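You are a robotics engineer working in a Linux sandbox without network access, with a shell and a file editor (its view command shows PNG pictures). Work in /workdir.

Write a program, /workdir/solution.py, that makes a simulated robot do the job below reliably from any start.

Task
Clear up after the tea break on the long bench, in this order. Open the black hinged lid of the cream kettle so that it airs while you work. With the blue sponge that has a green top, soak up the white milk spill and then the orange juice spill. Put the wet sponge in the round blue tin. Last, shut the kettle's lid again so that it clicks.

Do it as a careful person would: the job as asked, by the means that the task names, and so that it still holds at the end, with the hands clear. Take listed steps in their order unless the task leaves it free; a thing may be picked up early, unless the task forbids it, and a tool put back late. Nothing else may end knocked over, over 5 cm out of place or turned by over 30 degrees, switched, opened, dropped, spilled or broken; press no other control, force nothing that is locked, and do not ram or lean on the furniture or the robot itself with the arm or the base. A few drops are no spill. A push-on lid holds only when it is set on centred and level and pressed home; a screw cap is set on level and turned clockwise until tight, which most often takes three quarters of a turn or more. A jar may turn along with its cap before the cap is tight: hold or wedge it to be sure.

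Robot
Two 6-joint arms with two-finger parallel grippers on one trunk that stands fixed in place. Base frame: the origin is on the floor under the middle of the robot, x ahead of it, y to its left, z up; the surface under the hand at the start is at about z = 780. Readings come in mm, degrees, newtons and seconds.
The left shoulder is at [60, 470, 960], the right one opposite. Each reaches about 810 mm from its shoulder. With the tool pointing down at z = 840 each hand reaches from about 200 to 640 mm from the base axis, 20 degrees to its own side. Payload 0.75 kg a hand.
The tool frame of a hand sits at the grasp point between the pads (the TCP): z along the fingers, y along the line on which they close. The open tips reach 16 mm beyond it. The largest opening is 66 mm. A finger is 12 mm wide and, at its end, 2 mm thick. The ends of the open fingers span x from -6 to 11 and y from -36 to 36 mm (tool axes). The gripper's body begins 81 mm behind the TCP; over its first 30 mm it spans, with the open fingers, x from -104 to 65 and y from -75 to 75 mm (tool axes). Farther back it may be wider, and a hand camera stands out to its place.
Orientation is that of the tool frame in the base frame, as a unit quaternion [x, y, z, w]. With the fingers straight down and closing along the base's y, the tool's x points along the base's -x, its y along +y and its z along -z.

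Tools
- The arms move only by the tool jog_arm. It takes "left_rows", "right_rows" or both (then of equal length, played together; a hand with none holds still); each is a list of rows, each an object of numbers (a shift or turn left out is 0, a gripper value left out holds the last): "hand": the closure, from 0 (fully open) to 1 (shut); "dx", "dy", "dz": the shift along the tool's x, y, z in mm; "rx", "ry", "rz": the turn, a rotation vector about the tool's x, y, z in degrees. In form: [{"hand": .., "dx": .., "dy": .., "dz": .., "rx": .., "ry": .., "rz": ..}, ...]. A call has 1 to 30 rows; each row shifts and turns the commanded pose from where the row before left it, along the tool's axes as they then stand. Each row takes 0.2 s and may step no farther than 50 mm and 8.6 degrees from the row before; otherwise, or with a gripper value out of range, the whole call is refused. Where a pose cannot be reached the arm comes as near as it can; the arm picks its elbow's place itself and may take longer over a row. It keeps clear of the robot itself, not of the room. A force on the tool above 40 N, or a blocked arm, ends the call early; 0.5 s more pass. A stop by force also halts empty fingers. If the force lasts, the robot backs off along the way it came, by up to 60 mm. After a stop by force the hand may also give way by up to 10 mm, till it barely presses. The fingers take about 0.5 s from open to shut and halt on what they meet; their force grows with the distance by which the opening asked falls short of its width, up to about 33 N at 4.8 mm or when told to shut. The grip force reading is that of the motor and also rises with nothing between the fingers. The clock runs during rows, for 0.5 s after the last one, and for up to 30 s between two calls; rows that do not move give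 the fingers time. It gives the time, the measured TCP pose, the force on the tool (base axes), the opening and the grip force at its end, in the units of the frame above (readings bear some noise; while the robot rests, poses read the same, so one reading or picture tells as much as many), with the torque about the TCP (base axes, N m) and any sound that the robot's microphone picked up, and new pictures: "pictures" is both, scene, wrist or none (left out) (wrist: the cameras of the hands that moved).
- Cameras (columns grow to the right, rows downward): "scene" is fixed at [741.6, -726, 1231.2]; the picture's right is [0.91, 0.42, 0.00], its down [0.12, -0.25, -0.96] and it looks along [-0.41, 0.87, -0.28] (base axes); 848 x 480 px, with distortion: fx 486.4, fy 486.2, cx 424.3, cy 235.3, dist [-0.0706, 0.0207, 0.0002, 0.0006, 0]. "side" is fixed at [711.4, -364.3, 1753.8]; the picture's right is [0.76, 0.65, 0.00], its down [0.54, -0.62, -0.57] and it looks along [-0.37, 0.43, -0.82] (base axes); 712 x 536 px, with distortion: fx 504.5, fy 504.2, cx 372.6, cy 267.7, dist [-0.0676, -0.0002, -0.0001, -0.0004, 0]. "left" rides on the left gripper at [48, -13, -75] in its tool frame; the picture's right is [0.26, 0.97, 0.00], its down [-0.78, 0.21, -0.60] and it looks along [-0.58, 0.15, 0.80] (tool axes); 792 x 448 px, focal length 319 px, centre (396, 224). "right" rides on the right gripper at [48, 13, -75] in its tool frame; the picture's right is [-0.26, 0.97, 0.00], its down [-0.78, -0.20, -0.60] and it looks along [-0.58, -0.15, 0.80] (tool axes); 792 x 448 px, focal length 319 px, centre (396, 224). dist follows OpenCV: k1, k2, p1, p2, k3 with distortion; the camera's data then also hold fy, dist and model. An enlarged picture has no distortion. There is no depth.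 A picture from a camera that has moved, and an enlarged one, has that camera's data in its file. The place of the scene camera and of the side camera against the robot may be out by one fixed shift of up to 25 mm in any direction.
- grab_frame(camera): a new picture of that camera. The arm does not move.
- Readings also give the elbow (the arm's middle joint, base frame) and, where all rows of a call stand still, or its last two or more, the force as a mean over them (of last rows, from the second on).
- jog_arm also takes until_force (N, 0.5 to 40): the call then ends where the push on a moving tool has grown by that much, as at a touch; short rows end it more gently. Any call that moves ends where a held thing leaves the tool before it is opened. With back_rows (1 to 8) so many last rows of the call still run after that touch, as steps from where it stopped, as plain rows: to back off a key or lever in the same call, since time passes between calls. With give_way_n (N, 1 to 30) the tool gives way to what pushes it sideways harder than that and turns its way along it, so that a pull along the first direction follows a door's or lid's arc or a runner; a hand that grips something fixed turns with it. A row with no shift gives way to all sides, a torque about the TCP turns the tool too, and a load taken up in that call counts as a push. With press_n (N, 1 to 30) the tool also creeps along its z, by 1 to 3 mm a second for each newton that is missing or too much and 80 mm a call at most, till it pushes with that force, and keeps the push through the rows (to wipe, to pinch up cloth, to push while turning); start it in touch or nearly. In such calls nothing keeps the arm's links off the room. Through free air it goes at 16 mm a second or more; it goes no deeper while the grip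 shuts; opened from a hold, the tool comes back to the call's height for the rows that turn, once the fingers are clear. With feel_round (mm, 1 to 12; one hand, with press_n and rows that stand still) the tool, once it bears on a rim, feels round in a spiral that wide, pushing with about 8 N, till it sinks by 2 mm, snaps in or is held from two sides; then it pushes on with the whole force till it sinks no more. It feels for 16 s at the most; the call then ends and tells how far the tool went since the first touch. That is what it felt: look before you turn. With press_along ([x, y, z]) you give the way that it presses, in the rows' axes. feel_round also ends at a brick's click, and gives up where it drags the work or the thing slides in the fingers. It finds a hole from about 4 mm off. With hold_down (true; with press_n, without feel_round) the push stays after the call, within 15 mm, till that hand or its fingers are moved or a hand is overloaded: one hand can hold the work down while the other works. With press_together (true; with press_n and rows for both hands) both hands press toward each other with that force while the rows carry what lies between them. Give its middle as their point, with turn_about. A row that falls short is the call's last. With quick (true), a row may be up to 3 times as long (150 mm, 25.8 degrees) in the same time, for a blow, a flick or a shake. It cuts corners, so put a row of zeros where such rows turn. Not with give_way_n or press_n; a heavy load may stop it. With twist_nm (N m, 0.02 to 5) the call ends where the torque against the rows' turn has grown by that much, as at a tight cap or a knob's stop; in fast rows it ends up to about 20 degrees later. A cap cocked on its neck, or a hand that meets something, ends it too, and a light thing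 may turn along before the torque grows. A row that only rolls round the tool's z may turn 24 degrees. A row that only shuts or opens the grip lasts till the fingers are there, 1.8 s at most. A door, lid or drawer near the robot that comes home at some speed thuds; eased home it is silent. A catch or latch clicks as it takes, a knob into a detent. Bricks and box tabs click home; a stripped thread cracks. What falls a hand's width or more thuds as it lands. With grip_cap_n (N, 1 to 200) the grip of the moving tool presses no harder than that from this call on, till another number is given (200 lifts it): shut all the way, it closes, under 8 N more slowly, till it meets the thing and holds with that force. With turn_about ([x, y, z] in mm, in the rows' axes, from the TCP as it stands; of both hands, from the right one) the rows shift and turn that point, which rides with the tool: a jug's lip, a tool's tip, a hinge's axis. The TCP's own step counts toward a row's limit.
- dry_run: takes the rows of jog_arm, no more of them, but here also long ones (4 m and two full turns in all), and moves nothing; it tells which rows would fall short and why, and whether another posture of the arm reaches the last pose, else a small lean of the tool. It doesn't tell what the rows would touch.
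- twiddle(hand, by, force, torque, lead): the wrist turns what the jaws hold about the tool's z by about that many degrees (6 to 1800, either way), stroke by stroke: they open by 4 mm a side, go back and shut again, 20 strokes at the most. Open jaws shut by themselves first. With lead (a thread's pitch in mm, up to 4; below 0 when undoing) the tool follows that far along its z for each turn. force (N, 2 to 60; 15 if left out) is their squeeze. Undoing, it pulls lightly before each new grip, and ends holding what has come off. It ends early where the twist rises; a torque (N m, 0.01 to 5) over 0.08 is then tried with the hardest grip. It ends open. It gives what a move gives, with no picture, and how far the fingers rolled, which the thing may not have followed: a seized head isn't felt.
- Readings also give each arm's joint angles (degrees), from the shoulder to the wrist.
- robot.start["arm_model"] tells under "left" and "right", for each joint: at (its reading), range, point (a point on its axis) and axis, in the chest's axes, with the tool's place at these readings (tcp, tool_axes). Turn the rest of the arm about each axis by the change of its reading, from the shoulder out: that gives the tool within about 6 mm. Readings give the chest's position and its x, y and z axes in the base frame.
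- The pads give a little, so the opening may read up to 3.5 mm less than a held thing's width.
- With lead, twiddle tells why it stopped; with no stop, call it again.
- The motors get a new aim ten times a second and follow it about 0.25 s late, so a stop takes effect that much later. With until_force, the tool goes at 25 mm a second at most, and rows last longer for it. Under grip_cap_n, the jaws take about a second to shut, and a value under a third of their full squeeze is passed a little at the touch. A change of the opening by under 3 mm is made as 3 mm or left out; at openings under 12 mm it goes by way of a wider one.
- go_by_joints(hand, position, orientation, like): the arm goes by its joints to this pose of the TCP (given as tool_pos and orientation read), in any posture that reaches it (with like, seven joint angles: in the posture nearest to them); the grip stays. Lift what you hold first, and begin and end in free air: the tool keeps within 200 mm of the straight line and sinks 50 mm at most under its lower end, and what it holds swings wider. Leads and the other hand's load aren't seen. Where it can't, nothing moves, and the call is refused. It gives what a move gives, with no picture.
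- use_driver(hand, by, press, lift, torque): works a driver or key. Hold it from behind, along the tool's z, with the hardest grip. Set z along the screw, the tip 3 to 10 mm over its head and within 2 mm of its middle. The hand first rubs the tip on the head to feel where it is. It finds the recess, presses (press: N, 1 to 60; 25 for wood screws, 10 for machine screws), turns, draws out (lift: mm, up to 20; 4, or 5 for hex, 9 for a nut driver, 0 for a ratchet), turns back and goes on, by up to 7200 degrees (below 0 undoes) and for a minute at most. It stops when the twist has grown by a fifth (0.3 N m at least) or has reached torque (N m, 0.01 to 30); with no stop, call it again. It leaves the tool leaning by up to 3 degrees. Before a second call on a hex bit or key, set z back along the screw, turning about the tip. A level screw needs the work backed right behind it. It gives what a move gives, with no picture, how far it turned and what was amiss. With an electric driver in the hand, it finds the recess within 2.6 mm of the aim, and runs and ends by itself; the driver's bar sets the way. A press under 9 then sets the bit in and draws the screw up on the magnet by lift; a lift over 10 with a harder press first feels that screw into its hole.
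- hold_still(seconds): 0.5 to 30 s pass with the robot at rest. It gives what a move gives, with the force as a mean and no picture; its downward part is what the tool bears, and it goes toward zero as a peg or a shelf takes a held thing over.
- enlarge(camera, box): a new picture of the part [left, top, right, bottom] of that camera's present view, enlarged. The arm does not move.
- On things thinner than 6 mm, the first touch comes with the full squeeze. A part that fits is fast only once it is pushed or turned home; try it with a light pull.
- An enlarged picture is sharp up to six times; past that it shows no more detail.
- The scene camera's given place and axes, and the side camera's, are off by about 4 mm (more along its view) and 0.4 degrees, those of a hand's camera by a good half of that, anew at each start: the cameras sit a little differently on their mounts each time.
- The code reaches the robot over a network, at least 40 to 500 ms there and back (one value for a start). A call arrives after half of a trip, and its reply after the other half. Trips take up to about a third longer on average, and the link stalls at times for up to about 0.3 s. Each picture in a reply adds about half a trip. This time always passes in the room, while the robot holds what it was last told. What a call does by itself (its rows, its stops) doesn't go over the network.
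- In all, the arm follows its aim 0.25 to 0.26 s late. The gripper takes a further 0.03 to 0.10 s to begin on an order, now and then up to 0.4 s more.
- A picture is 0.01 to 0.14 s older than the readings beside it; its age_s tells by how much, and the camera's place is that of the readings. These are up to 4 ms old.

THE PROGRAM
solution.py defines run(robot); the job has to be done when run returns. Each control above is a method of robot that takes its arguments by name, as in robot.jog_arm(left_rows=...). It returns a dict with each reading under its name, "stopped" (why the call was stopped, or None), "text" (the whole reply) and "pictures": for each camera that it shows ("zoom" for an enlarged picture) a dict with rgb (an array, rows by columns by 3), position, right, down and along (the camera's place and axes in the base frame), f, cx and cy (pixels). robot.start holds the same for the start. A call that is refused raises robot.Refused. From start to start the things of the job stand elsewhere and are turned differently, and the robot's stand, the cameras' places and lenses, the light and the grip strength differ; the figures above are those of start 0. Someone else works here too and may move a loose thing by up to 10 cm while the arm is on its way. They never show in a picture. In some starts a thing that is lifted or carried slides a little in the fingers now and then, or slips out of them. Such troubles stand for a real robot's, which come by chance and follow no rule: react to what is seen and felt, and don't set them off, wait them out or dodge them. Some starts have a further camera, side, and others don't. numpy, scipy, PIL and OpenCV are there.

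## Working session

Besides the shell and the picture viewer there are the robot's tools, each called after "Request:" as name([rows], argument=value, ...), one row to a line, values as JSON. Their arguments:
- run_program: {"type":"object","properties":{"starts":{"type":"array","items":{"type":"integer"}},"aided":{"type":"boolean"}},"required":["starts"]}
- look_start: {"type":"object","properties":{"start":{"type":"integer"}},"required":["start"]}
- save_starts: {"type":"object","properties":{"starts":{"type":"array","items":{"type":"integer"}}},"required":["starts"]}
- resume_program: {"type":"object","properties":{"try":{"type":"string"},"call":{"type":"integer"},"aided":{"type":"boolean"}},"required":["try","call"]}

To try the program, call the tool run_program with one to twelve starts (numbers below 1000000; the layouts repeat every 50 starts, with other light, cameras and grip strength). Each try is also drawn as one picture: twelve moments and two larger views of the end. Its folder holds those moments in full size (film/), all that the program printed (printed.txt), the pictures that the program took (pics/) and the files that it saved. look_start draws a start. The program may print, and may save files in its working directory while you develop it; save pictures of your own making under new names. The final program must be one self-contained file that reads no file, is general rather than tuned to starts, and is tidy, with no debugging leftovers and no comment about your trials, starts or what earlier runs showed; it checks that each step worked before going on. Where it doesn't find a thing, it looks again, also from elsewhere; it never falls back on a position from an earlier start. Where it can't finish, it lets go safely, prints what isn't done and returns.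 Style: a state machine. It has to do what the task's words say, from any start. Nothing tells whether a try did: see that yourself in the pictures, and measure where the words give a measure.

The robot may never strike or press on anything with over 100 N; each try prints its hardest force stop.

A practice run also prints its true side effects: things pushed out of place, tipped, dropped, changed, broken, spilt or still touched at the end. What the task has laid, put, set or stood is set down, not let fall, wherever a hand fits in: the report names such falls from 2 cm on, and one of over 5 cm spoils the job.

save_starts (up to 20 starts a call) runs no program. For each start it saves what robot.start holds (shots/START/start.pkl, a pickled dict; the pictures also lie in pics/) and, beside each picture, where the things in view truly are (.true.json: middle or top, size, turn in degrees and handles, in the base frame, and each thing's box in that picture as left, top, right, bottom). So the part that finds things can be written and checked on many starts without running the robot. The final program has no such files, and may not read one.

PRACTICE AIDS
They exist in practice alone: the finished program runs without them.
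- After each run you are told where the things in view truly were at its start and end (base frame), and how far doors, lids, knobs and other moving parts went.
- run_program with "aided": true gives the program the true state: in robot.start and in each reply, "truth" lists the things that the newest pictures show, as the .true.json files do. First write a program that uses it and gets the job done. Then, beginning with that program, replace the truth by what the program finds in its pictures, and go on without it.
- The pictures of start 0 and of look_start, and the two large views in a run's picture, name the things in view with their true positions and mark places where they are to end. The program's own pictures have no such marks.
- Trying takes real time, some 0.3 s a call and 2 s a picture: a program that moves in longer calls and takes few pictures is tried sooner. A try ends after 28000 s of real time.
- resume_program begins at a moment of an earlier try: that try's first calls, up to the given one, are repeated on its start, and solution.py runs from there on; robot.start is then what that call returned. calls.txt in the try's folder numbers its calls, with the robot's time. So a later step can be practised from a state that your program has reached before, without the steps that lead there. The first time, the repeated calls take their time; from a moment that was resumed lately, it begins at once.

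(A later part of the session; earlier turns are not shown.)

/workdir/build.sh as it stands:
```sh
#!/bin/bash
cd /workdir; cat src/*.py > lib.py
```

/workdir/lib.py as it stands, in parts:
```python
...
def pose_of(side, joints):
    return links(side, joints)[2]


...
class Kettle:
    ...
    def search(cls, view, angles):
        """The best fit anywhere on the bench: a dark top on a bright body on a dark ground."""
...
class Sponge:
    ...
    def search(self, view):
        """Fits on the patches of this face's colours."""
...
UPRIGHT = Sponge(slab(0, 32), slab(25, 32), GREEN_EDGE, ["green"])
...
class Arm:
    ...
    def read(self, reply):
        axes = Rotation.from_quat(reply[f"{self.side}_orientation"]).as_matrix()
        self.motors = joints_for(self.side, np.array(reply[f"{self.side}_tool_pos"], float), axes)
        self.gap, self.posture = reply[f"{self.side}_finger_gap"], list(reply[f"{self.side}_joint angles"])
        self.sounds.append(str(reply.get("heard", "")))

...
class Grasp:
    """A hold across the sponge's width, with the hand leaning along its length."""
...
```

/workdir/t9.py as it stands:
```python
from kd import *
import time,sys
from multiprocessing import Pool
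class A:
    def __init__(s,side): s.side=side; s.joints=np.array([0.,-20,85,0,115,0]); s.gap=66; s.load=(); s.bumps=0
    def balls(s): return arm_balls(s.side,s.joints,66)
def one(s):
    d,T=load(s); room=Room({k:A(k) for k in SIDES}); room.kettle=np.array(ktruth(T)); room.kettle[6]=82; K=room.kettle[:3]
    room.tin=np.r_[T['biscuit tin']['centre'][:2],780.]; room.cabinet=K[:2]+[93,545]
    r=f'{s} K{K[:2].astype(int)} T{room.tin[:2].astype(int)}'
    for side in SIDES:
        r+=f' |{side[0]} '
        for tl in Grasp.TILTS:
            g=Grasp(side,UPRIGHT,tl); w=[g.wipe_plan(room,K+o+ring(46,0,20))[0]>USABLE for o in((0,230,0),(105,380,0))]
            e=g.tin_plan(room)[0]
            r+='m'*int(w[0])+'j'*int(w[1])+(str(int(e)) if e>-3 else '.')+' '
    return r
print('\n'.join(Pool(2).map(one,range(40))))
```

```bash
cd /workdir && cat src/m_job.py
```

```text
# ---------------------------------------------------------------- the job

LID_OPEN, LID_AJAR = 82.0, 3.0
LID_UP = (LID_OPEN - 9, LID_OPEN)
PARKED = np.array([0.0, -20.0, 85.0, 0.0, 115.0, 0.0])
SEARCH_SPOTS = np.array([(x, y, BENCH) for y in (50, 200, -100, 350, -250, -400, 480) for x in (430, 310, 600)], float)
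CHORES = {"open": "open the kettle's lid", "milk": "soak up the milk", "juice": "soak up the juice",
          "tin": "put the sponge in the tin", "shut": "shut the kettle's lid"}


class Job:
    """A state machine: each state is a method that checks its own result and returns the next state."""

    def __init__(self, robot):
        self.robot = robot
        self.arms = {side: Arm(robot, side) for side in SIDES}
        self.room, self.calibration = Room(self.arms), Calibration(self.arms)
        self.first_views = []
        for side in ("right", "left"):
            self.arms[side].camera.calibrate(robot.start["pictures"][side]["rgb"])
            self.first_views.append(View(self.arms[side], robot.start["pictures"][side]["rgb"]))
        self.todo = list(CHORES)
        self.visits = Counter()
        self.bench_views, self.spills, self.glimpses, self.surveyed = [], {}, [], False
        self.corner = self.sponge = self.grasp = self.lid_arm = self.engaged = None

    def run(self):
        allowed = {self.choose_step: 120, self.recover: 30, self.find_kettle: 14, self.pry_catch: 6, self.raise_lid: 7,
                   self.survey: 3, self.find_sponge: 16, self.pick_sponge: 20, self.drag_sponge: 4, self.hand_over: 8,
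                   self.wipe: 14, self.put_away: 9, self.lower_lid: 5, self.press_lid: 5}
        state = self.choose_step
        while self.todo and self.visits[state] < allowed[state] and max(arm.bumps for arm in self.arms.values()) < 5:
            self.visits[state] += 1
            state = self.attempt(state) or self.recover
        self.finish()

    def attempt(self, action, *arguments):
        try:
            return action(*arguments)
        except (Trouble, self.robot.Refused, np.linalg.LinAlgError) as trouble:
            print(f"{action.__name__}: {trouble}")
            self.note("TROUBLE", action.__name__, trouble, self.truth("sponge"))
            return None

    def choose_step(self):
        chore = self.todo[0]
        if chore in ("open", "shut"):
            return self.find_kettle
        if not self.surveyed:
            return self.survey
        self.room.keep_dry = [self.spills[later].mean(0) for later in self.todo[1:] if later in self.spills]
        if not self.holding():
            return self.pick_sponge if self.sponge else self.find_sponge
        if not self.grasp.holds(self.arms[self.grasp.side].gap):
            return self.hand_over
        ease = self.chore_ease(self.grasp, chore)
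        if ease < USABLE - 3 and self.ranked_grasps(self.grasp.shape)[0][0] > ease + 5:
            return self.hand_over
        return self.put_away if chore == "tin" else self.wipe

    def done(self, chore):
        self.todo.remove(chore)
        return self.choose_step

    def finish(self):
        self.attempt(self.recover)
        if self.grasp is not None:
            self.attempt(self.hand_over)
        for arm in self.arms.values():
            self.attempt(self.park, arm)
        print("Not done: " + "; ".join(CHORES[chore] for chore in self.todo) if self.todo else "All done.")

    def recover(self):
        """Come away from whatever a hand was working on."""
        self.holding()
        arm, self.engaged = self.engaged, None
        if arm is not None:
            if arm.gap > 5 and not arm.load:
                arm.grip(arm.gap + 20)
            arm.back_off(30)
            way = arm.intended + np.outer(np.arange(3, 15), HOIST)
            arm.follow([way[(self.room.clearance(arm.side, way, arm.gap, arm.load) > USABLE).argmax()]], 15)
        return self.choose_step

    # ------------------------------------------------------------ getting about

    def travel(self, arm, goal):
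        """Take the arm to these joints, first parking the other one if it is in the way."""
        if np.abs(goal - arm.joints).max() < 0.5:
            return
        if joint_room(goal) < -4:
            raise Trouble(f"the {arm.side} arm does not reach that far")
        arm.regain_aim()
        self.make_way(arm, goal)
        path = self.room.route(arm.side, arm.intended, goal, arm.gap, arm.load)
        if path is None:
            raise Trouble(f"the {arm.side} arm has no clear way")
        arm.follow(path, 30.0 if arm.load else 42.0)

    def travel_to(self, arm, position, axes):
        self.travel(arm, joints_for(arm.side, position, axes))

    def make_way(self, arm, joints):
        other = self.room.other(arm.side)
        centres, radii = arm_balls(arm.side, joints, OPENING, arm.load)
        if not other.load and (ball_gaps(centres, *other.balls()) - radii).min() < MARGIN:
            self.park(other)

    def park(self, arm):
        self.travel(arm, PARKED)

    def look_at(self, arm, points, **wishes):
        other = self.room.other(arm.side)
        if not other.load and np.linalg.norm(other.position - points.mean(0)) < 300:
            self.park(other)
        self.travel(arm, self.room.vantage(arm, points, **wishes))
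        if arm.gap < OPENING - 1:
            arm.grip(OPENING)
        return arm.look()

    def views_round(self, place, outline, count, ignore, arm=None):
        """Views of a thing's last place and then, each from a new standpoint, of the spots nearest to it."""
        spots = sorted(SEARCH_SPOTS, key=lambda spot: np.linalg.norm(spot - place))[:count]
        for i, spot in enumerate([place, place, *spots]):
            yield self.look_at(arm or self.nearer_arm(spot), spot + rings(outline, 10), ignore=ignore, elsewhere=i > 0)

    def unscreened(self, view, ignore=()):
        return view.behind(*self.room.screens(view.arm.side, ignore))

    def sighted(self, name, fit):
        """Calibrate the arms on a fit, and bring the places of the things into line with that."""
        self.calibration.add(name, fit)
        places = self.calibration.standing()
        if "kettle" in places:
            self.room.kettle = np.r_[places["kettle"], 0, 0, fit.angle if name == "kettle" else self.room.kettle[6]]
        if "tin" in places:
            self.room.tin = places["tin"][:3]
        if self.corner is not None:
            view, pixel = self.corner
            view.refresh()
            self.room.cabinet = view.on_level(pixel, BENCH)

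    def nearer_arm(self, point):
        return self.arms["left" if point[1] > 120 else "right"]

    # ------------------------------------------------------------ the kettle

    def kettle_pose(self, position, axes):
        spin = turn(z=self.room.kettle[3])
        return self.room.kettle[:3] + spin @ position, spin @ axes

    def best_facing(self, facings, pose, enough=5):
        """The first of these facings for which the arm has room enough in this pose, else the one with the most."""
        return max(facings, key=lambda f: min(enough, joint_room(joints_for(self.lid_arm.side, *self.kettle_pose(*pose(f))))))

    def kettle_in(self, view, angles, anywhere=True):
        """The kettle in this view, sought where it was and then everywhere."""
        view, known = self.unscreened(view, ("kettle", "tin")), self.room.kettle
        believed = 0 if known is None else known[6]
        fit = None if known is None else Kettle.near(view, [*known[:4], 0, 0], angles, believed)
        if anywhere and (fit is None or fit.match < 0.58):
            fit = Kettle.near(view, Kettle.search(view, angles).state[:6], angles, believed)
        if fit.match < 0.58 or fit.count < 110:
            return None
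        self.sighted("kettle", fit)
        return fit

    def see_kettle(self, arm, angles):
        fit = self.kettle_in(arm.look(), angles)
        if fit is None:
            raise Trouble("the kettle is not where it was")
        return fit

    def line_up(self, arm, pose, angles, tolerance):
        """Look and correct until the tool stands at this pose in the kettle's frame."""
        fit = self.see_kettle(arm, angles)
        if np.linalg.norm(fit.reading(*pose)[0] - arm.position) > 65:
            raise Trouble("the kettle has been moved")
        for _ in range(4):
            arm.settle(*fit.reading(*pose), 1.5)
            fit = self.see_kettle(arm, angles)
            if np.linalg.norm(fit.reading(*pose)[0] - arm.position) < tolerance:
                break
        return fit

    def kettle_sightings(self):
        while self.first_views:
            yield self.kettle_in(self.first_views.pop(0), [0])
        place = SEARCH_SPOTS[0] if self.room.kettle is None else self.room.kettle[:3]
        for view in self.views_round(place, [(95, 0), (75, 230)], 14, ("kettle",), self.lid_arm):
            yield self.kettle_in(view, [0, *LID_UP])

    def find_kettle(self):
        """Locate the kettle and go on from the state that its lid is in."""
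        fit = next(filter(None, self.kettle_sightings()), None)
        self.first_views.clear()
        if fit is None:
            raise Trouble("the kettle is nowhere in sight")
        self.lid_arm = self.nearer_arm(fit.origin)
        if self.todo[0] == "shut":
            return self.lower_lid if fit.angle > 45 else self.press_lid
        return self.raise_lid if fit.angle > 45 else self.pry_catch

    def pry_catch(self):
        """The catch is stronger than the kettle is heavy, so it is levered open from the spout, not pulled."""
        arm = self.lid_arm
        facing = self.best_facing((-90, 90), Kettle.spout_pose, 90)
        self.travel_to(arm, *self.kettle_pose(*Kettle.spout_pose(facing, 70)))
        arm.grip(0, grip_cap_n=200)
        self.engaged = arm
        fit = self.line_up(arm, Kettle.spout_pose(facing, 32), [0], 3.5)
        arm.through([fit.reading(*Kettle.spout_pose(facing, -2))], 8, touching=True)
        self.calibration.moved("kettle")
        seated = best_fit(arm.look(), Kettle, scattered(fit.state, 16, 0.6))
        self.note("tip", seated.fingertip())
        if seated.fingertip()[2] > Kettle.RIM - 5:
            raise Trouble("the fingertips did not get into the spout")
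        arm.grip(16)
        for lever in range(3, 28, 3):
            arm.through([fit.reading(*Kettle.spout_pose(facing, -2, lever))], 8, touching=True)
            if arm.gap > 1.5 + 3 * min(self.visits[self.pry_catch], 4):
                break
        self.note("levered", lever, arm.gap)
        arm.grip(0, 2)
        arm.through([fit.reading(*Kettle.spout_pose(facing, 22, lever))], 12, touching=True)
        drawn = best_fit(arm.look(), Kettle, np.vstack([scattered([*fit.state[:6], angle], 8) for angle in (2, 10)]), 4.0)
        self.note("drawn", drawn.fingertip(), drawn.angle, drawn.match)
        hooked = drawn.fingertip()[0] < Kettle.LID_FRONT + 6
        if hooked:
            self.unhook(drawn)
        else:
            arm.back_off(33)
        self.engaged = None
        return self.find_kettle if hooked else self.raise_lid

    def unhook(self, fit):
        """A fingertip that has caught in the lid's edge takes the lid up with it, and comes free once that stands upright."""
        tip = Kettle.posed(fit.fingertip(), True, -fit.angle)[0]
        axes = turn(z=-fit.heading) @ turn(*fit.error) @ fit.view.axes
        way = [Kettle.posed(tip, True, angle)[0] for angle in np.linspace(fit.angle, LID_OPEN + 3, 18)]
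        self.lid_arm.through([fit.reading(point - axes @ FINGERTIP, axes) for point in (*way, way[-1] + 45 * UP)], 9, touching=True)
        self.room.kettle[6] = LID_OPEN

    def take_knob(self):
        arm, angles = self.lid_arm, LID_UP if self.room.kettle[6] > 45 else [LID_AJAR]
        self.travel_to(arm, *self.kettle_pose(*Kettle.knob_pose(angles[-1], 70)))
        arm.grip(OPENING)
        self.engaged = arm
        fit = self.line_up(arm, Kettle.knob_pose(angles[-1], 30), angles, 5.0)
        arm.settle(*fit.reading(*Kettle.knob_pose(max(fit.angle, LID_AJAR))), 1.5, 10)
        self.calibration.moved("kettle")
        arm.grip(0, 2, grip_cap_n=15)
        self.note("knob", arm.gap, fit.angle)
        if not 15 < arm.gap < 28:
            raise Trouble("the fingers missed the knob")
        return fit

    def swing(self, fit, start, end):
        angles = np.linspace(start, end, int(abs(end - start) / 5) + 2)
        self.lid_arm.through([fit.reading(*Kettle.knob_pose(angle)) for angle in angles[1:]], 12, touching=True)

    def leave_knob(self, angle):
        self.lid_arm.grip(45)
        self.lid_arm.back_off(45)
        self.engaged = None
        self.room.kettle[6] = angle

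    def catch_holds(self, fit, trial):
        """Whether swinging the knob this far lifts the whole kettle rather than its lid."""
        self.swing(fit, fit.angle, trial)
        view = self.lid_arm.look()
        free, caught = (best_fit(view, Kettle, scattered([*fit.origin + lift * UP, *fit.state[3:6], angle], 14)).match
                        for lift, angle in ((0, trial), (15, 0)))
        self.note("trial", free, caught)
        return caught > free

    def raise_lid(self):
        fit, trial, tries = self.take_knob(), 16.0, min(self.visits[self.raise_lid], 4)
        if fit.angle < trial and self.catch_holds(fit, trial):
            self.swing(fit, trial, 0)
            self.leave_knob(0)
            print("raise_lid: the catch still holds")
            return self.pry_catch
        self.swing(fit, max(fit.angle, trial), LID_OPEN + 2 * tries)
        self.note("swung")
        self.leave_knob(LID_OPEN)
        if self.see_kettle(self.lid_arm, [LID_AJAR, *LID_UP]).angle < LID_OPEN - 1 - 3 * tries:
            print("raise_lid: the lid does not stand fully open")
            return self.raise_lid
        return self.done("open")

    def lower_lid(self):
        fit = self.take_knob()
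        self.lid_arm.sounds.clear()
        self.swing(fit, fit.angle, LID_AJAR)
        self.note("lowered")
        self.leave_knob(LID_AJAR)
        return self.press_lid

    def press_lid(self):
        def over_knob(height, facing):
            axes = tool_axes(facing)
            return Kettle.KNOB + (5 + height) * UP - axes @ FINGERTIP, axes

        arm = self.lid_arm
        facing = self.best_facing((180, 135, 225, 90, 270), lambda facing: over_knob(25, facing))
        self.travel_to(arm, *self.kettle_pose(*over_knob(45, facing)))
        self.engaged = arm
        fit = self.line_up(arm, over_knob(25, facing), [LID_AJAR], 4.0)
        arm.grip(0, grip_cap_n=200)
        for depth in range(0, 34 if self.visits[self.press_lid] == 1 else 46, 3):
            if arm.heard("click"):
                break
            arm.through([fit.reading(*over_knob(-depth, facing))], 8, touching=True)
        self.note("pressed", depth)
        arm.through([fit.reading(*over_knob(60, facing))], 15)
        self.engaged = None
        self.calibration.moved("kettle")
        if not arm.heard("click"):
< truncated lines 322-400 >
....room.cabinet + ring(70, 0, 10), self.sponge.origin + ring(70, 0, 8))
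        for arm in self.arms.values():
            if not self.calibration.has_seen(arm, "tin"):
                self.attempt(self.see_tin, arm)
        self.room.front = min(points[:, 0].mean() for points in self.spills.values()) - 60
        self.surveyed = True
        return self.choose_step

    def see_tin(self, arm):
        views = self.views_round(self.room.tin, [(Tin.RADIUS, 0), (Tin.RADIUS, Tin.HEIGHT)], 5, ("tin",), arm)
        if not any(map(self.tin_in, views)):
            raise Trouble("the tin is nowhere in sight")

    def find_sponge(self):
        for view in self.views_round(self.room.sponge, [(100, 0), (100, Tin.HEIGHT)], 9, ("tin",)):
            tin = self.todo[0] == "tin" and view.shows(view.pixels(self.room.tin + Tin.HEIGHT * UP)) and self.tin_in(view)
            if tin and Tin.holds_sponge(tin):
                self.room.sponge = None
                return self.done("tin")
            if self.sponge_in(view, ANY_WAY_UP):
                return self.choose_step
        raise Trouble("the sponge is nowhere in sight")

    # ------------------------------------------------------------ the work with the sponge

    def chore_ease(self, grasp, chore):
        return (grasp.tin_plan(self.room) if chore == "tin" else grasp.wipe_plan(self.room, self.spills[chore]))[0]

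    def ranked_grasps(self, shape):
        """Grasps with their worth: the chores that each can do in a row, and how easily."""
        ranked = []
        for side, tilt in product(SIDES, Grasp.TILTS):
            grasp, worth, least = Grasp(side, shape, tilt), -np.inf, MARGIN
            for count, chore in enumerate(self.todo[:-1]):
                least = min(least, self.chore_ease(grasp, chore))
                if least < USABLE:
                    worth = max(worth, least)
                    break
                worth = max(worth, 40 + 16 * count + least)
            ranked.append((worth - abs(tilt) / 12, grasp))
        return sorted(ranked, key=lambda entry: -entry[0])

    def holding(self):
        """Whether a hand has the sponge; if it has lost it, that is noted."""
        if self.grasp is not None:
            arm = self.arms[self.grasp.side]
            arm.grip(0, 2)
            if arm.gap < 10:
                self.forget_grasp(arm)
        return self.grasp is not None

    def forget_grasp(self, arm):
        self.room.sponge = np.r_[(arm.position + arm.axes @ self.grasp.middle)[:2], BENCH]
        self.grasp, arm.load = None, ()

    def release(self, arm, shape, rise=None):
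        """Let go and come up, straight or by so much of the joints' `rise` per millimetre. A sponge that hangs on
        a fingertip keeps its place in the picture meanwhile; shutting and opening the fingers strips it off."""
        position, axes = pose_of(arm.side, arm.intended)

        def outline_from(up):
            if rise is None:
                arm.follow([joints_for(arm.side, position + up * UP, axes)], 10)
            else:
                arm.hoist(position[2] + up, rise)
            return shape.mask(arm.look())

        for _ in range(5):
            arm.grip(OPENING, 2)
            self.note("opened", self.truth("sponge"))
            outline = outline_from(10)
            for up in (28, 48):
                before, outline = outline, outline_from(up)
                self.note("risen", (before & outline).sum() / ((before | outline).sum() + 1.0), outline.sum(), self.truth("sponge"))
                if (before & outline).sum() > 0.9 * (before | outline).sum() + 500:
                    break
            else:
                return
            outline_from(13)
            arm.grip(0, grip_cap_n=200)
        raise Trouble("the sponge clings to the fingers")

    def plan_pick(self):
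        """The best grasp, with the heading to take the sponge at, the finger that goes down first, and the ease of that."""
        options = []
        for (worth, grasp), flip, finger in product(self.ranked_grasps(self.sponge.shape), (0, 180), (-1, 1)):
            heading = self.sponge.heading + flip
            ease = grasp.pick_ease(self.room, self.sponge.origin[None], np.array([heading]), finger)[0]
            pushed_inward = finger * np.sin(np.radians(heading))
            options.append((worth + ease - 20 * max(USABLE - ease, 0) + 3 * pushed_inward, grasp, heading, finger, ease))
        return max(options, key=lambda option: option[0])[1:]

    def pick_sponge(self):
        grasp, heading, finger, ease = self.plan_pick()
        self.note("pick", grasp.side, grasp.tilt, heading, finger, ease)
        if ease < 3:
            return self.drag_sponge
        place, self.sponge = self.sponge.origin, None
        arm, poses, spin = self.arms[grasp.side], grasp.approach(finger), turn(z=heading)
        self.make_way(arm, joints_for(arm.side, *grasp.tool(place, heading)))
        self.travel_to(arm, place + spin @ poses[0][0], spin @ poses[0][1])
        arm.grip(OPENING)
        fit = self.sponge_in(arm.look(), ANY_WAY_UP)
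        if fit is None:
            raise Trouble("the sponge is not where it was")
        fit.state[3] = heading + wrapped(fit.heading - heading, 180)
        self.note("sponge", fit.state[:6], fit.match, fit.count, self.truth("sponge"))
        if (fit.shape is not grasp.shape or np.linalg.norm(fit.origin - place) > 25 or abs(fit.heading - heading) > 15
                or grasp.pick_ease(self.room, fit.origin[None], fit.state[3:4], finger)[0] < min(ease, USABLE) - 5):
            return self.choose_step
        self.sponge, self.engaged = None, arm
        for _ in range(3):
            arm.settle(*fit.reading(*poses[1]), 1.5)
            fit = best_fit(arm.look(), grasp.shape, scattered(fit.state, 20))
            self.note("sponge", fit.state[:6], fit.match, fit.count, self.truth("sponge"))
            miss = np.linalg.norm(fit.reading(*poses[1])[0] - arm.position)
            if fit.match < 0.5 or miss > 25:
                raise Trouble("the sponge is not where it was")
            if miss < 4:
                break
        self.calibration.moved("sponge")
        arm.through([fit.reading(*pose) for pose in poses[2:]], 7, touching=True)
        self.note("down", arm.position - fit.reading(*poses[-1])[0])
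        if arm.position[2] > fit.reading(*poses[-1])[0][2] + 3:
            arm.settle(*fit.reading(*poses[-1]), 3.0, 7)
            self.note("down", arm.position - fit.reading(*poses[-1])[0])
        arm.grip(0, 2, grip_cap_n=6)
        self.note("gripped", arm.gap, (self.truth("sponge") - arm.position) @ arm.axes - grasp.middle if REC[0].T else "")
        arm.back_off(0, 30)
        arm.grip(0, 4)
        self.note("lifted", arm.gap)
        if not grasp.holds(arm.gap):
            arm.back_off(0, Grasp.FALL - 30)
            self.release(arm, grasp.shape)
            self.engaged = None
            raise Trouble("the sponge does not sit right in the fingers")
        self.grasp, arm.load, self.room.sponge, self.engaged = grasp, grasp.load, None, None
        return self.choose_step

    def pick_worth(self, shape, places, headings):
        """How well the sponge could be taken up for the next chores, if it lay in each of these ways."""
        worths = []
        for (worth, grasp), flip in product(self.ranked_grasps(shape)[:8], (0, 180)):
            ease = np.min([grasp.pick_ease(self.room, places, headings + flip, finger) for finger in (-1, 1)], 0)
            worths.append(worth + ease - 100 * (ease < USABLE))
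        return np.max(worths, 0)

    def drag_sponge(self):
        """Where the fingers have no room round the sponge, they press on its top and draw it onto open bench."""
        fit, self.sponge = self.sponge, None
        gap, top = fit.shape.size[1] / 2, fit.shape.size[2]
        shifts = rings([(45, 0), (80, 0)], 12)
        places = fit.origin + shifts
        worths = (self.pick_worth(fit.shape, places, np.full(len(places), fit.heading))
                  - self.room.carrying_cost(places) / 20 - np.linalg.norm(shifts, axis=1) / 10)
        options = []
        for side, swing, pitch in product(SIDES, range(0, 360, 90), (0, 20, -20, 35)):
            axes = tool_axes(fit.heading + swing, pitch)
            way = fit.origin + (top - 10) * UP - axes @ FINGERTIP + np.array([0 * shifts + 70 * UP, 0 * shifts, shifts])
            ease = self.room.ease(side, joints_for(side, way, axes), gap).min(0)
            merit = worths + ease - 20 * np.maximum(USABLE - ease, 0)
            best = merit.argmax()
            options.append((merit[best], ease[best], self.arms[side], way[:, best], axes))
        _, ease, arm, (above, pressed, drawn), axes = max(options, key=lambda option: option[0])
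        self.note("drag", arm.side, ease, drawn - pressed, axes[:, 2], self.truth("sponge"))
        if ease < 0:
            raise Trouble("neither hand gets at the sponge")
        self.travel_to(arm, above, axes)
        seen = self.sponge_in(arm.look(), ANY_WAY_UP)
        if seen is None or np.linalg.norm(seen.origin - fit.origin) > 25:
            raise Trouble("the sponge is not where it was")
        self.calibration.moved("sponge")
        self.sponge, self.engaged = None, arm
        arm.grip(gap)
        shift = seen.origin - fit.origin
        arm.through([(position + shift, axes) for position in (pressed, drawn)], 8, touching=True)
        self.note("dragged", arm.position - drawn - shift, self.truth("sponge"))
        arm.back_off(0, 70)
        self.room.sponge, self.engaged = seen.origin + drawn - pressed, None
        return self.find_sponge

    def hand_over(self):
        """Put the sponge down on bare bench where it can be taken up in the best way for the next chore."""
        grasp, arm = self.grasp, self.arms[self.grasp.side]
        spills = np.array([points.mean(0) for points in self.spills.values()])
        x, y, headings = (a.ravel() for a in np.meshgrid(np.arange(-30, 121, 30), np.arange(-30, 301, 30), np.arange(0, 360, 20)))
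        places = spills.min(0) + np.c_[x, y, 0 * x]
        eases = np.minimum(*(grasp.hold_ease(self.room, places + up * UP, headings) for up in (10, 70)))
        for chore in set(self.todo) & set(self.spills):
            eases[np.linalg.norm(places - self.spills[chore].mean(0), axis=1) < 135] = 0
        usable = eases > USABLE
        if not usable.any():
            raise Trouble("there is no place to set the sponge down")
        places, headings, eases = places[usable], headings[usable], eases[usable]
        best = (eases + self.pick_worth(grasp.shape, places, headings) - np.linalg.norm(places - arm.position, axis=1) / 100).argmax()
        position, axes = grasp.tool(places[best] + Grasp.FALL * UP, headings[best])
        self.note("over", places[best], headings[best])
        self.travel_to(arm, position + 20 * UP, axes)
        self.engaged = arm
        arm.settle(position, axes, 2.0, 8)
        self.note("low", self.truth("sponge"))
        self.forget_grasp(arm)
        self.release(arm, grasp.shape)
        self.engaged = None
        return self.choose_step

    def wipe(self):
        name, grasp, arm = self.todo[0], self.grasp, self.arms[self.grasp.side]
        _, places, heading = grasp.wipe_plan(self.room, self.spills[name])
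        positions, axes = grasp.tool(places, heading)
        self.note("wipe", name, self.spills[name].mean(0), heading, _)
        self.make_way(arm, joints_for(arm.side, positions, axes))
        self.travel_to(arm, positions[0] + 25 * UP, axes)
        self.engaged = arm
        self.visits[name] += 1
        squash = 10 if self.visits[name] == 1 else 15
        arm.through([(position - squash * UP, axes) for position in (*positions, *positions[-2::-1])], 8, touching=True)
        self.note("wiped", arm.gap, arm.position[2] - positions[0][2], self.truth("sponge"))
        arm.through([(positions[0] + 35 * UP, axes)])
        self.engaged = None
        self.draw_aside(arm, self.spills[name].mean(0), heading)
        view = self.unscreened(self.look_at(self.room.other(arm.side), self.spills[name].mean(0) + ring(75, 0, 12)))
        left = liquid_left(view, name, self.spills[name])
        missed = [points for points, whole in spills_in(view, name) if whole]
        self.note("residue", len(left), len(missed), arm.gap, self.held())
        if len(left) <= 5 and not missed:
            return self.done(name)
        self.spills[name] = np.vstack([left, missed[0] if missed else self.spills[name]])
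        return self.choose_step

    def draw_aside(self, arm, place, heading):
        """Take the sponge off this place, so that the other hand can look at it."""
        places = np.tile(place + rings([(150, 35), (200, 35), (160, 90)], 18), (3, 1))
        joints = joints_for(arm.side, *self.grasp.tool(places, heading + np.repeat([0, -25, 25], len(places) // 3)))
        ease = self.room.ease(arm.side, joints, arm.gap, arm.load)
        merit = (ease - 50 * np.maximum(USABLE - ease, 0) - self.room.carrying_cost(places) / 20
                 - np.linalg.norm(places - SHOULDERS[arm.side], axis=1) / 10 - np.linalg.norm(joints - arm.joints, axis=1) / 5)
        self.travel(arm, joints[merit.argmax()])

    def put_away(self):
        grasp, arm, planned = self.grasp, self.arms[self.grasp.side], self.room.tin
        ease, joints, rise = grasp.tin_plan(self.room)
        self.note("tin", self.room.tin, self.truth("biscuit tin"), ease, joints)
        if ease < 0:
            raise Trouble("neither hand gets into the tin")
        above = Tin.HEIGHT + 26
        self.travel(arm, joints + above * rise)
        self.see_tin(self.room.other(arm.side))
        ease, joints, rise = grasp.tin_plan(self.room, afresh=False)
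        if ease < 0 or np.linalg.norm(self.room.tin - planned) > 15:
            return self.choose_step
        position, axes = pose_of(arm.side, joints + above * rise)
        arm.settle(position, axes, 3.0)
        self.engaged = arm
        for up in (25, 8, 0):
            arm.follow([joints + up * rise], 10)
        if arm.position[2] > pose_of(arm.side, joints)[0][2] + 2:
            arm.follow([joints], 10)
        self.note("low", ease, self.room.tin, "miss", arm.position - pose_of(arm.side, joints)[0], "aim", arm.position + arm.axes @ self.grasp.middle - self.room.tin, self.truth("sponge") - self.truth("biscuit tin") + 42 * UP if REC[0].T else "")
        if (arm.position + arm.axes @ grasp.middle)[2] - grasp.shape.size[2] / 2 > BENCH + Tin.FLOOR + Grasp.LONGEST_FALL:
            arm.hoist(position[2], rise, 14)
            self.engaged = None
            raise Trouble("the hand does not get down into the tin")
        self.forget_grasp(arm)
        self.release(arm, grasp.shape, rise)
        arm.hoist(position[2], rise, 14)
        self.note("drawn off", self.truth("sponge"), self.truth("biscuit tin"))
        self.engaged = None
        return self.find_sponge


def run(robot):
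    Job(robot).run()
```

```bash
cd /workdir && ls runs | tail -15; cat t46.py; grep -E "tin|low|opened|risen|drawn off" runs/044_start300/notes.txt | tail -12 | cut -c1-260; grep -E "tin|low|opened|risen|drawn off" runs/044_start320/notes.txt | tail -12 | cut -c1-260
```

```text
043_start257
043_start260
043_start262
044_start300
044_start304
044_start308
044_start311
044_start314
044_start316
044_start320
044_start321
044_start328
044_start333
044_start336
044_start337
exec(open('t9.py').read().split('def one')[0])
def one(s):
    d,T=load(s); room=Room({k:A(k) for k in SIDES}); room.kettle=np.array(ktruth(T)); room.kettle[6]=82; K=room.kettle[:3]
    room.tin=np.r_[T['biscuit tin']['centre'][:2],780.]; room.cabinet=K[:2]+[93,545]
    r=f'{s} T{room.tin[:2].astype(int)}'
    for side in SIDES:
        r+=f' |{side[0]} '
        for tl in Grasp.TILTS:
            g=Grasp(side,UPRIGHT,tl); e,q,_=g.tin_plan(room)
            if e>3:
                p,R=pose_of(side,q); r+=f'{int(e)}/{int((p+R@g.middle)[2]-800)} '
            else: r+='. '
    return r
print('\n'.join(Pool(2).map(one,range(40))))
[71] 208s risen 0.76 29346  
[87] 261s tin [646 -158.6 780 ] 6.40 [14.2 65.8 36.4 53.8 68.4 90.7] 
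[90] 284s tinfit [649.1 -161.5 776  9.9 -0.1 -0.2] 0.81 139 
[90] 284s cal tin l 0.07 [3.1 -2.9] 
[95] 296s low 6.94 [648.2 -161.9 780 ] miss [0.5 0.8 1.2] aim [0.5 2.7 56.3]  
[96] 297s opened  
[100] 302s risen 0.04 5744  
[102] 305s risen 0.11 4252  
[103] 307s drawn off  
[105] 313s tinfit [645.1 -164.5 778.8 9.4 0.7 0.8] 0.82 125 
[105] 313s cal tin r 0.36 [-3.1 -2.6] 
[115] 355s lowered 
[159] 521s cal tin r 0.04 [-2.9 3.2] 
[175] 568s tin [638.3 -103 780 ] 7.02 [19.9 65 38.2 53.8 59.8 94.4] 
[178] 597s tinfit [629.2 -106.1 781.2 -12.6 0.2 0.5] 0.84 147 
[178] 597s cal tin l 1.23 [-9 -3.1] 
[182] 608s low 7.02 [637 -102.3 780 ] miss [-1.2 -1.5 0.1] aim [-0.9 0.8 55.1]  
[183] 610s opened  
[187] 616s risen 0.54 6886  
[189] 618s risen 0.06 4634  
[190] 620s drawn off  
[192] 627s tinfit [629.1 -104.5 779.7 -15.2 -0.2 0.5] 0.83 145 
[192] 627s cal tin r 0.87 [-7.9 -2.1] 
[204] 671s lowered 
```

```bash
cd /workdir && sed -n 318,402p src/m_job.py; cat src/g_tin.py
```

```text
        arm.through([fit.reading(*over_knob(60, facing))], 15)
        self.engaged = None
        self.calibration.moved("kettle")
        if not arm.heard("click"):
            raise Trouble("the lid did not click")
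        return self.done("shut")

    # ------------------------------------------------------------ the things on the bench

    def tin_in(self, view):
        fit = Tin.search(self.unscreened(view, ("tin",)))
        self.note("tinfit", fit.state[:6], fit.match, fit.count)
        if fit.match < 0.6 or fit.count < 70:
            return None
        self.sighted("tin", fit)
        return fit

    def sponge_in(self, view, shapes=(UPRIGHT,)):
        view = self.unscreened(view)
        for group in shapes[:1], shapes[1:]:
            fits = [fit for shape in group for fit in shape.search(view) if fit.match > 0.52 and fit.count > 50]
            if fits:
                self.sponge = max(fits, key=lambda fit: fit.match)
                if self.sponge.shape is UPRIGHT:
                    self.sighted("sponge", self.sponge)
                self.room.sponge = self.sponge.origin
                return self.sponge
        return None

    def take_stock(self, view):
        """Note all that this view shows."""
        if np.linalg.norm(view.eye() - self.room.kettle[:3]) < 600:
            self.kettle_in(view, [self.room.kettle[6]], anywhere=False)
        self.tin_in(view)
        self.sponge_in(view)
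        self.bench_views.append(self.unscreened(view))
        sightings = []
        for seen, name in product(self.bench_views, ("milk", "juice")):
            seen.refresh()
            for points, whole in spills_in(seen, name):
                sight = seen.eye() - points.mean(0)
                if whole:
                    sightings.append((sight @ sight / sight[2], name, points))
                elif seen is self.bench_views[-1]:
                    self.glimpses.append((name, points.mean(0)))
        # Of several sightings, the nearest and steepest one counts.
        self.spills.update((name, points) for _, name, points in sorted(sightings, key=lambda entry: -entry[0]))

    def see_cabinet(self, points, extras):
        """Look at these points from the bench's front, and note the cabinet's corner if that shows it."""
        view = self.look_at(self.arms["left"], points, extras=extras, ignore=("cabinet",), farthest=260)
        self.take_stock(view)
        corner = cabinet_corner(self.unscreened(view))
        self.note("corner", None if corner is None else (corner - self.room.kettle[:3]).round())
        if corner is not None:
            self.corner, self.room.cabinet = (view, view.pixels(corner)), corner

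    def unseen(self, spot, radius):
        return not any(view.shows(view.pixels(spot + ring(radius, 0, 12))).all() for view in self.bench_views)

    def survey(self):
        def missing():
            found = {**self.spills, "tin": self.room.tin, "sponge": self.sponge}
            return [name for name in ("milk", "juice", "tin", "sponge") if found.get(name) is None]

        for y in (270, 130, 410, 0):
            if self.corner is None:
                self.see_cabinet([470, y, BENCH] + ring(140, 0, 10), self.room.kettle[:3] + rings([(75, 0), (60, 200)], 4))
        spots = [spot + RANDOM.uniform(-25, 25, 3) * [1, 1, 0] for spot in SEARCH_SPOTS
                 if np.linalg.norm(spot - self.room.kettle[:3]) > 150]
        while missing() and spots:
            self.glimpses = [glimpse for glimpse in self.glimpses if glimpse[0] in missing()]
            spot = self.glimpses.pop(0)[1] if self.glimpses else spots.pop(0)
            if self.unseen(spot, 85):
                extras = np.array([other for other in spots if self.unseen(other, 60)] + [spot])
                self.take_stock(self.look_at(self.nearer_arm(spot), spot + ring(90, 0, 10), extras=extras))
            if len(self.bench_views) > 18:
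                break
        if missing():
            self.bench_views.clear()
            raise Trouble("not found: " + ", ".join(missing()))
        if self.corner is not None:
            self.see_cabinet(self.room.cabinet + ring(70, 0, 10), self.sponge.origin + ring(70, 0, 8))
        for arm in self.arms.values():
            if not self.calibration.has_seen(arm, "tin"):


# ---------------------------------------------------------------- the tin

class Tin:
    """Axis at the origin; as it is round, every heading is the same."""
    PERIOD, SHEEN = 1e-3, 0.0
    RADIUS, HEIGHT, FLOOR = 97.5, 85.0, 4.0

    @staticmethod
    def posed(points, moving, angle):
        return points

    @classmethod
    def edges(cls, fit):
        rim = ring(cls.RADIUS, cls.HEIGHT, 90)
        points, normals = fit.outline(rings([(cls.RADIUS, 1), (cls.RADIUS, cls.HEIGHT)], 120), 4.0)
        wall = points[:, 2] < cls.HEIGHT - 8
        return joined([(rim, fit.curve(rim, rim * [0.01, 0.01, 0]), np.zeros(3), False),
                       (points[wall], normals[wall], BLUE_EDGE, False)])

    @classmethod
    def balls(cls, place):
        centres = np.vstack([rings([(70, 25), (70, 60)], 16), rings([(30, 60)], 5)])
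        return place + centres, np.full(len(centres), 33.0)

    @classmethod
    def search(cls, view):
        """The best fit anywhere on the bench: a blue wall round an inside that is not blue."""
        wall = np.vstack([arc(cls.RADIUS, z, 55, 7) for z in (15, 45, 72)])
        around = np.vstack([arc(cls.RADIUS + 14, 0, 80, 9), ring(cls.RADIUS - 14, cls.HEIGHT, 14)])
        places = bench_grid(6.0)
        scores = view.likeness(places, [(wall, view.blue), (around, ~view.blue)])
        return best_fit(view, cls, np.vstack([scattered([*places[i], 0, 0, 0, 0], 5) for i in peaks(places, scores, 60, 2)]))

    @classmethod
    def holds_sponge(cls, fit):
        """Whether the sponge's colours show through the tin's mouth."""
        x, y = np.meshgrid(*[np.arange(-cls.RADIUS, cls.RADIUS, 2.0)] * 2)
        mouth = np.stack([x, y, np.full(x.shape, cls.HEIGHT)], -1)[np.hypot(x, y) < cls.RADIUS - 12]
        view, uv = fit.view, fit.pixels(mouth)
        red, _, blue = view.at(view.rgb + 8, uv).T
        coloured = view.at(view.green, uv) | (blue / red > 1.45 * np.median(blue / red))
        return (coloured & view.shows(uv)).sum() > 120


# ---------------------------------------------------------------- spills and the cabinet

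def spills_in(view, name):
    """Patches of this liquid's colour that have even, bare bench round them: their points, and whether all of them shows."""
    red, _, blue = np.moveaxis(view.rgb, -1, 0)
    white = (red < 1.2 * blue) & (blue < 1.3 * red)
    colours = [view.orange] if name == "juice" else [white & (view.grey > times * view.gloom) for times in (2, 3)]
    for colour in colours:
        for patch in blobs(cv2.morphologyEx((colour & ~view.hidden).astype(np.uint8), cv2.MORPH_OPEN, np.ones((3, 3))), 150):
            points = view.on_level(patch, BENCH)
            middle, sides, _ = cv2.minAreaRect(points[:, :2].astype(np.float32))
            if not (on_bench(np.array(middle)) and 20 < min(sides) and max(sides) < 150):
                continue
            hull = points[cv2.convexHull(points[:, :2].astype(np.float32), returnPoints=False)[:, 0]]
            outward = unit(hull - [*middle, BENCH])
            whole = view.shows(view.pixels(hull + 5 * outward)).all()
            around = view.pixels(hull + 14 * outward)
            around = around[view.shows(around)]
            if len(around) < 3 or whole and min(sides) < max(35, max(sides) / 2.2):
                continue
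            dim, light = np.percentile(view.at(view.grey, around), [10, 90])
            if light < 1.6 * dim and (name == "juice" or np.median(view.at(view.grey, patch)) > 1.5 * light):
                yield points, whole


def liquid_left(view, name, spill):
    """Points in and round a wiped spill where the liquid still shows."""
    x, y = np.meshgrid(*[np.arange(-120, 121, 2.0)] * 2)
    cells = np.stack([x, y, 0 * x], -1).reshape(-1, 3) + spill.mean(0)
    hull = cv2.convexHull(spill[:, :2].astype(np.float32))
    outside = -np.array([cv2.pointPolygonTest(hull, cell, True) for cell in cells[:, :2].tolist()])
    uv = view.pixels(cells)
    shown, grey = view.shows(uv), view.at(view.grey, uv)
    if shown[outside < 8].mean() < 0.98:
        raise Trouble(f"the place of the {name} is not in view")
    wet = view.at(view.orange, uv) if name == "juice" else grey > 1.55 * np.median(grey[shown & (outside < 45)])
    return cells[shown & wet & (outside < 22)]


def cabinet_corner(view):
    """Where the foot of the black cabinet's front meets its near end; None unless the view shows both edges."""
    x, y = np.meshgrid(np.arange(view.eye()[0] + 30, 700, 5.0), np.arange(-50, 750, 5.0))
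    corners = np.c_[x.ravel(), y.ravel(), np.full(x.size, BENCH)]
    tone = np.where(view.hidden | view.bright | view.green | view.blue | view.orange, np.nan, np.log(view.grey + 6))

    def darkening(along, outward, inward):
        line = corners[:, None] + np.outer(np.arange(8, 130, 12), along)
        drops = np.hstack([view.at(tone, view.pixels(line + by * outward)) - view.at(tone, view.pixels(line + by * inward))
                           for by in (3, 8)])
        return np.nansum(np.clip(drops, -0.7, 0.7), 1) / np.maximum(np.isfinite(drops).sum(1), 12)

    edges = []
    for heading in (-7, 0, 7):
        ahead, left, _ = turn(z=heading).T
        edges.append([darkening(left, -ahead, UP), np.maximum(darkening(UP, -left, left), darkening(ahead, -left, UP))])
    edges = np.hstack(edges)
    best = (edges.min(0) + 0.3 * edges.sum(0)).argmax()
    return corners[best % len(corners)] if edges[:, best].min() > 0.32 else None
```

View /workdir/runs/044_start300/film.png

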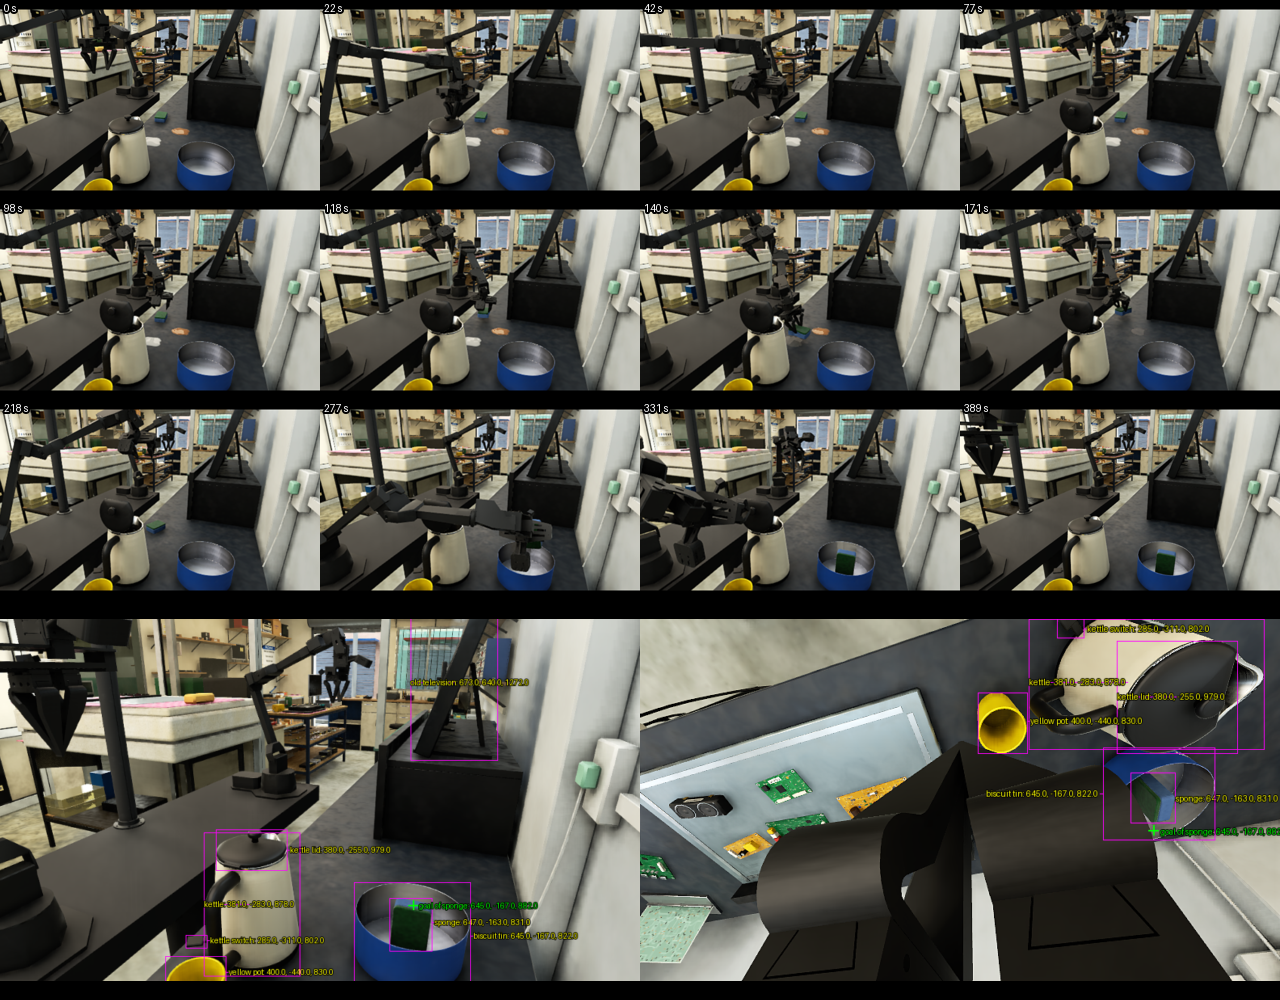

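```bash
cd /workdir && cat t9.py | head -30; cat > t70.py <<'E'
exec(open('t9.py').read().split('def one')[0])
for side,tl,q in (('right',30,[14.2,65.8,36.4,53.8,68.4,90.7]),('right',30,[19.9,65,38.2,53.8,59.8,94.4])):
    g=Grasp(side,UPRIGHT,tl); p,R=pose_of(side,np.array(q)); S=R@g.axes.T
    print(np.degrees(np.arcsin(S[2])).round())
import glob,re
for f in sorted(glob.glob('runs/04[0-4]_*/notes.txt')):
    L=open(f).read().split('\n'); pick=None
    for l in L:
        m=re.search(r' pick (\w+) (-?\d+)',l)
        if m: pick=m.group(1),int(m.group(2))
        m=re.search(r's tin \[.*?\] +([\d.-]+) \[(.*?)\]',l)
        if m and pick:
            g=Grasp(pick[0],UPRIGHT,pick[1]); p,R=pose_of(pick[0],np.array(m.group(2).split(),float)); S=R@g.axes.T
            print(f.split('/')[1],pick,m.group(1),np.degrees(np.arcsin(S[2])).round(), int((p+R@g.middle)[2]-800))
E
./build.sh; python t70.py
```

```text
from kd import *
import time,sys
from multiprocessing import Pool
class A:
    def __init__(s,side): s.side=side; s.joints=np.array([0.,-20,85,0,115,0]); s.gap=66; s.load=(); s.bumps=0
    def balls(s): return arm_balls(s.side,s.joints,66)
def one(s):
    d,T=load(s); room=Room({k:A(k) for k in SIDES}); room.kettle=np.array(ktruth(T)); room.kettle[6]=82; K=room.kettle[:3]
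    room.tin=np.r_[T['biscuit tin']['centre'][:2],780.]; room.cabinet=K[:2]+[93,545]
    r=f'{s} K{K[:2].astype(int)} T{room.tin[:2].astype(int)}'
    for side in SIDES:
        r+=f' |{side[0]} '
        for tl in Grasp.TILTS:
            g=Grasp(side,UPRIGHT,tl); w=[g.wipe_plan(room,K+o+ring(46,0,20))[0]>USABLE for o in((0,230,0),(105,380,0))]
            e=g.tin_plan(room)[0]
            r+='m'*int(w[0])+'j'*int(w[1])+(str(int(e)) if e>-3 else '.')+' '
    return r
print('\n'.join(Pool(2).map(one,range(40))))
[-82.   0.   8.]
[-82.   2.   8.]
040_start128 ('right', 30) 9.61 [ 2. -4. 85.] 31
040_start137 ('left', 40) 11.00 [-10.   3.  80.] 30
040_start152 ('right', 30) 22.91 [ 1. 12. 78.] 18
040_start153 ('right', 30) 22.95 [-0. 12. 78.] 18
040_start162 ('right', 15) 20.18 [  0. -22.  68.] 22
040_start163 ('right', 40) 12.92 [-14.   0.  76.] 28
040_start167 ('right', 30) 23.00 [-1. -1. 89.] 18
040_start173 ('right', 40) 22.97 [-8.  1. 82.] 18
040_start174 ('right', 30) 17.06 [19. -1. 71.] 24
040_start177 ('right', -20) 20.63 [-13.  -1.  77.] 21
040_start80 ('right', -20) 19.45 [-15.   1.  75.] 22
041_start157 ('left', -35) 22.99 [ 0.  0. 90.] 18
042_start203 ('right', 30) 20.86 [ 5. 11. 78.] 20
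042_start207 ('left', 0) 14.70 [-28.   2.  62.] 26
042_start209 ('left', -35) 21.81 [-2. -1. 88.] 19
042_start218 ('right', 30) 15.28 [-10.  -1.  80.] 26
042_start222 ('right', -35) 13.73 [-9. -1. 81.] 28
042_start225 ('right', 30) 22.99 [-2. 10. 80.] 18
042_start226 ('right', 30) 17.87 [13. -7. 75.] 24
042_start229 ('left', -35) 12.37 [-12.  -0.  78.] 29
042_start231 ('right', -20) 22.99 [  0. -12.  78.] 18
042_start232 ('left', 15) 14.09 [31. -1. 59.] 27
042_start234 ('right', -20) 20.72 [-6.  3. 83.] 21
042_start238 ('right', 30) 13.79 [-7.  0. 83.] 28
043_start251 ('left', 0) 14.86 [-29.   0.  61.] 27
043_start251 ('left', 0) 9.76 [-46.   1.  44.] 32
043_start251 ('left', 0) 9.54 [-47.   1.  43.] 32
043_start253 ('right', -20) 22.99 [-1.  1. 89.] 19
043_start253 ('right', -20) 20.22 [-14.   1.  76.] 22
043_start255 ('left', 0) 12.45 [-36.   1.  54.] 29
043_start255 ('left', 0) 11.32 [-40.   1.  50.] 30
043_start257 ('left', -35) 23.00 [ 8. -0. 82.] 18
043_start257 ('left', 15) 22.34 [ 0. 16. 74.] 20
043_start257 ('left', 15) 14.92 [29. -1. 61.] 27
043_start260 ('right', -20) 22.99 [-1. -2. 88.] 19
043_start260 ('right', -20) 20.02 [-13.   0.  77.] 22
043_start262 ('right', -20) 22.96 [ 1. -1. 89.] 18
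043_start262 ('right', -20) 22.72 [ -3. -10.  79.] 19
044_start300 ('right', 30) 6.40 [-82.   0.   8.] 35
044_start304 ('right', -20) 17.27 [-21.   0.  69.] 24
044_start308 ('right', 30) 21.79 [ -3. -13.  77.] 19
044_start311 ('right', 30) 22.93 [ -1. -11.  79.] 18
044_start314 ('right', 30) 22.99 [-9.  0. 81.] 18
044_start316 ('left', 0) 16.87 [-23.   1.  67.] 24
044_start320 ('right', 30) 7.02 [-82.   2.   8.] 35
044_start321 ('left', 15) 7.12 [-64.   2.  26.] 34
044_start328 ('right', 30) 7.07 [ 3.  0. 87.] 35
044_start333 ('right', 15) 10.54 [13. -0. 77.] 31
044_start336 ('left', -35) 17.25 [-5.  2. 84.] 24
044_start337 ('left', 40) 12.13 [15. -1. 75.] 30
```

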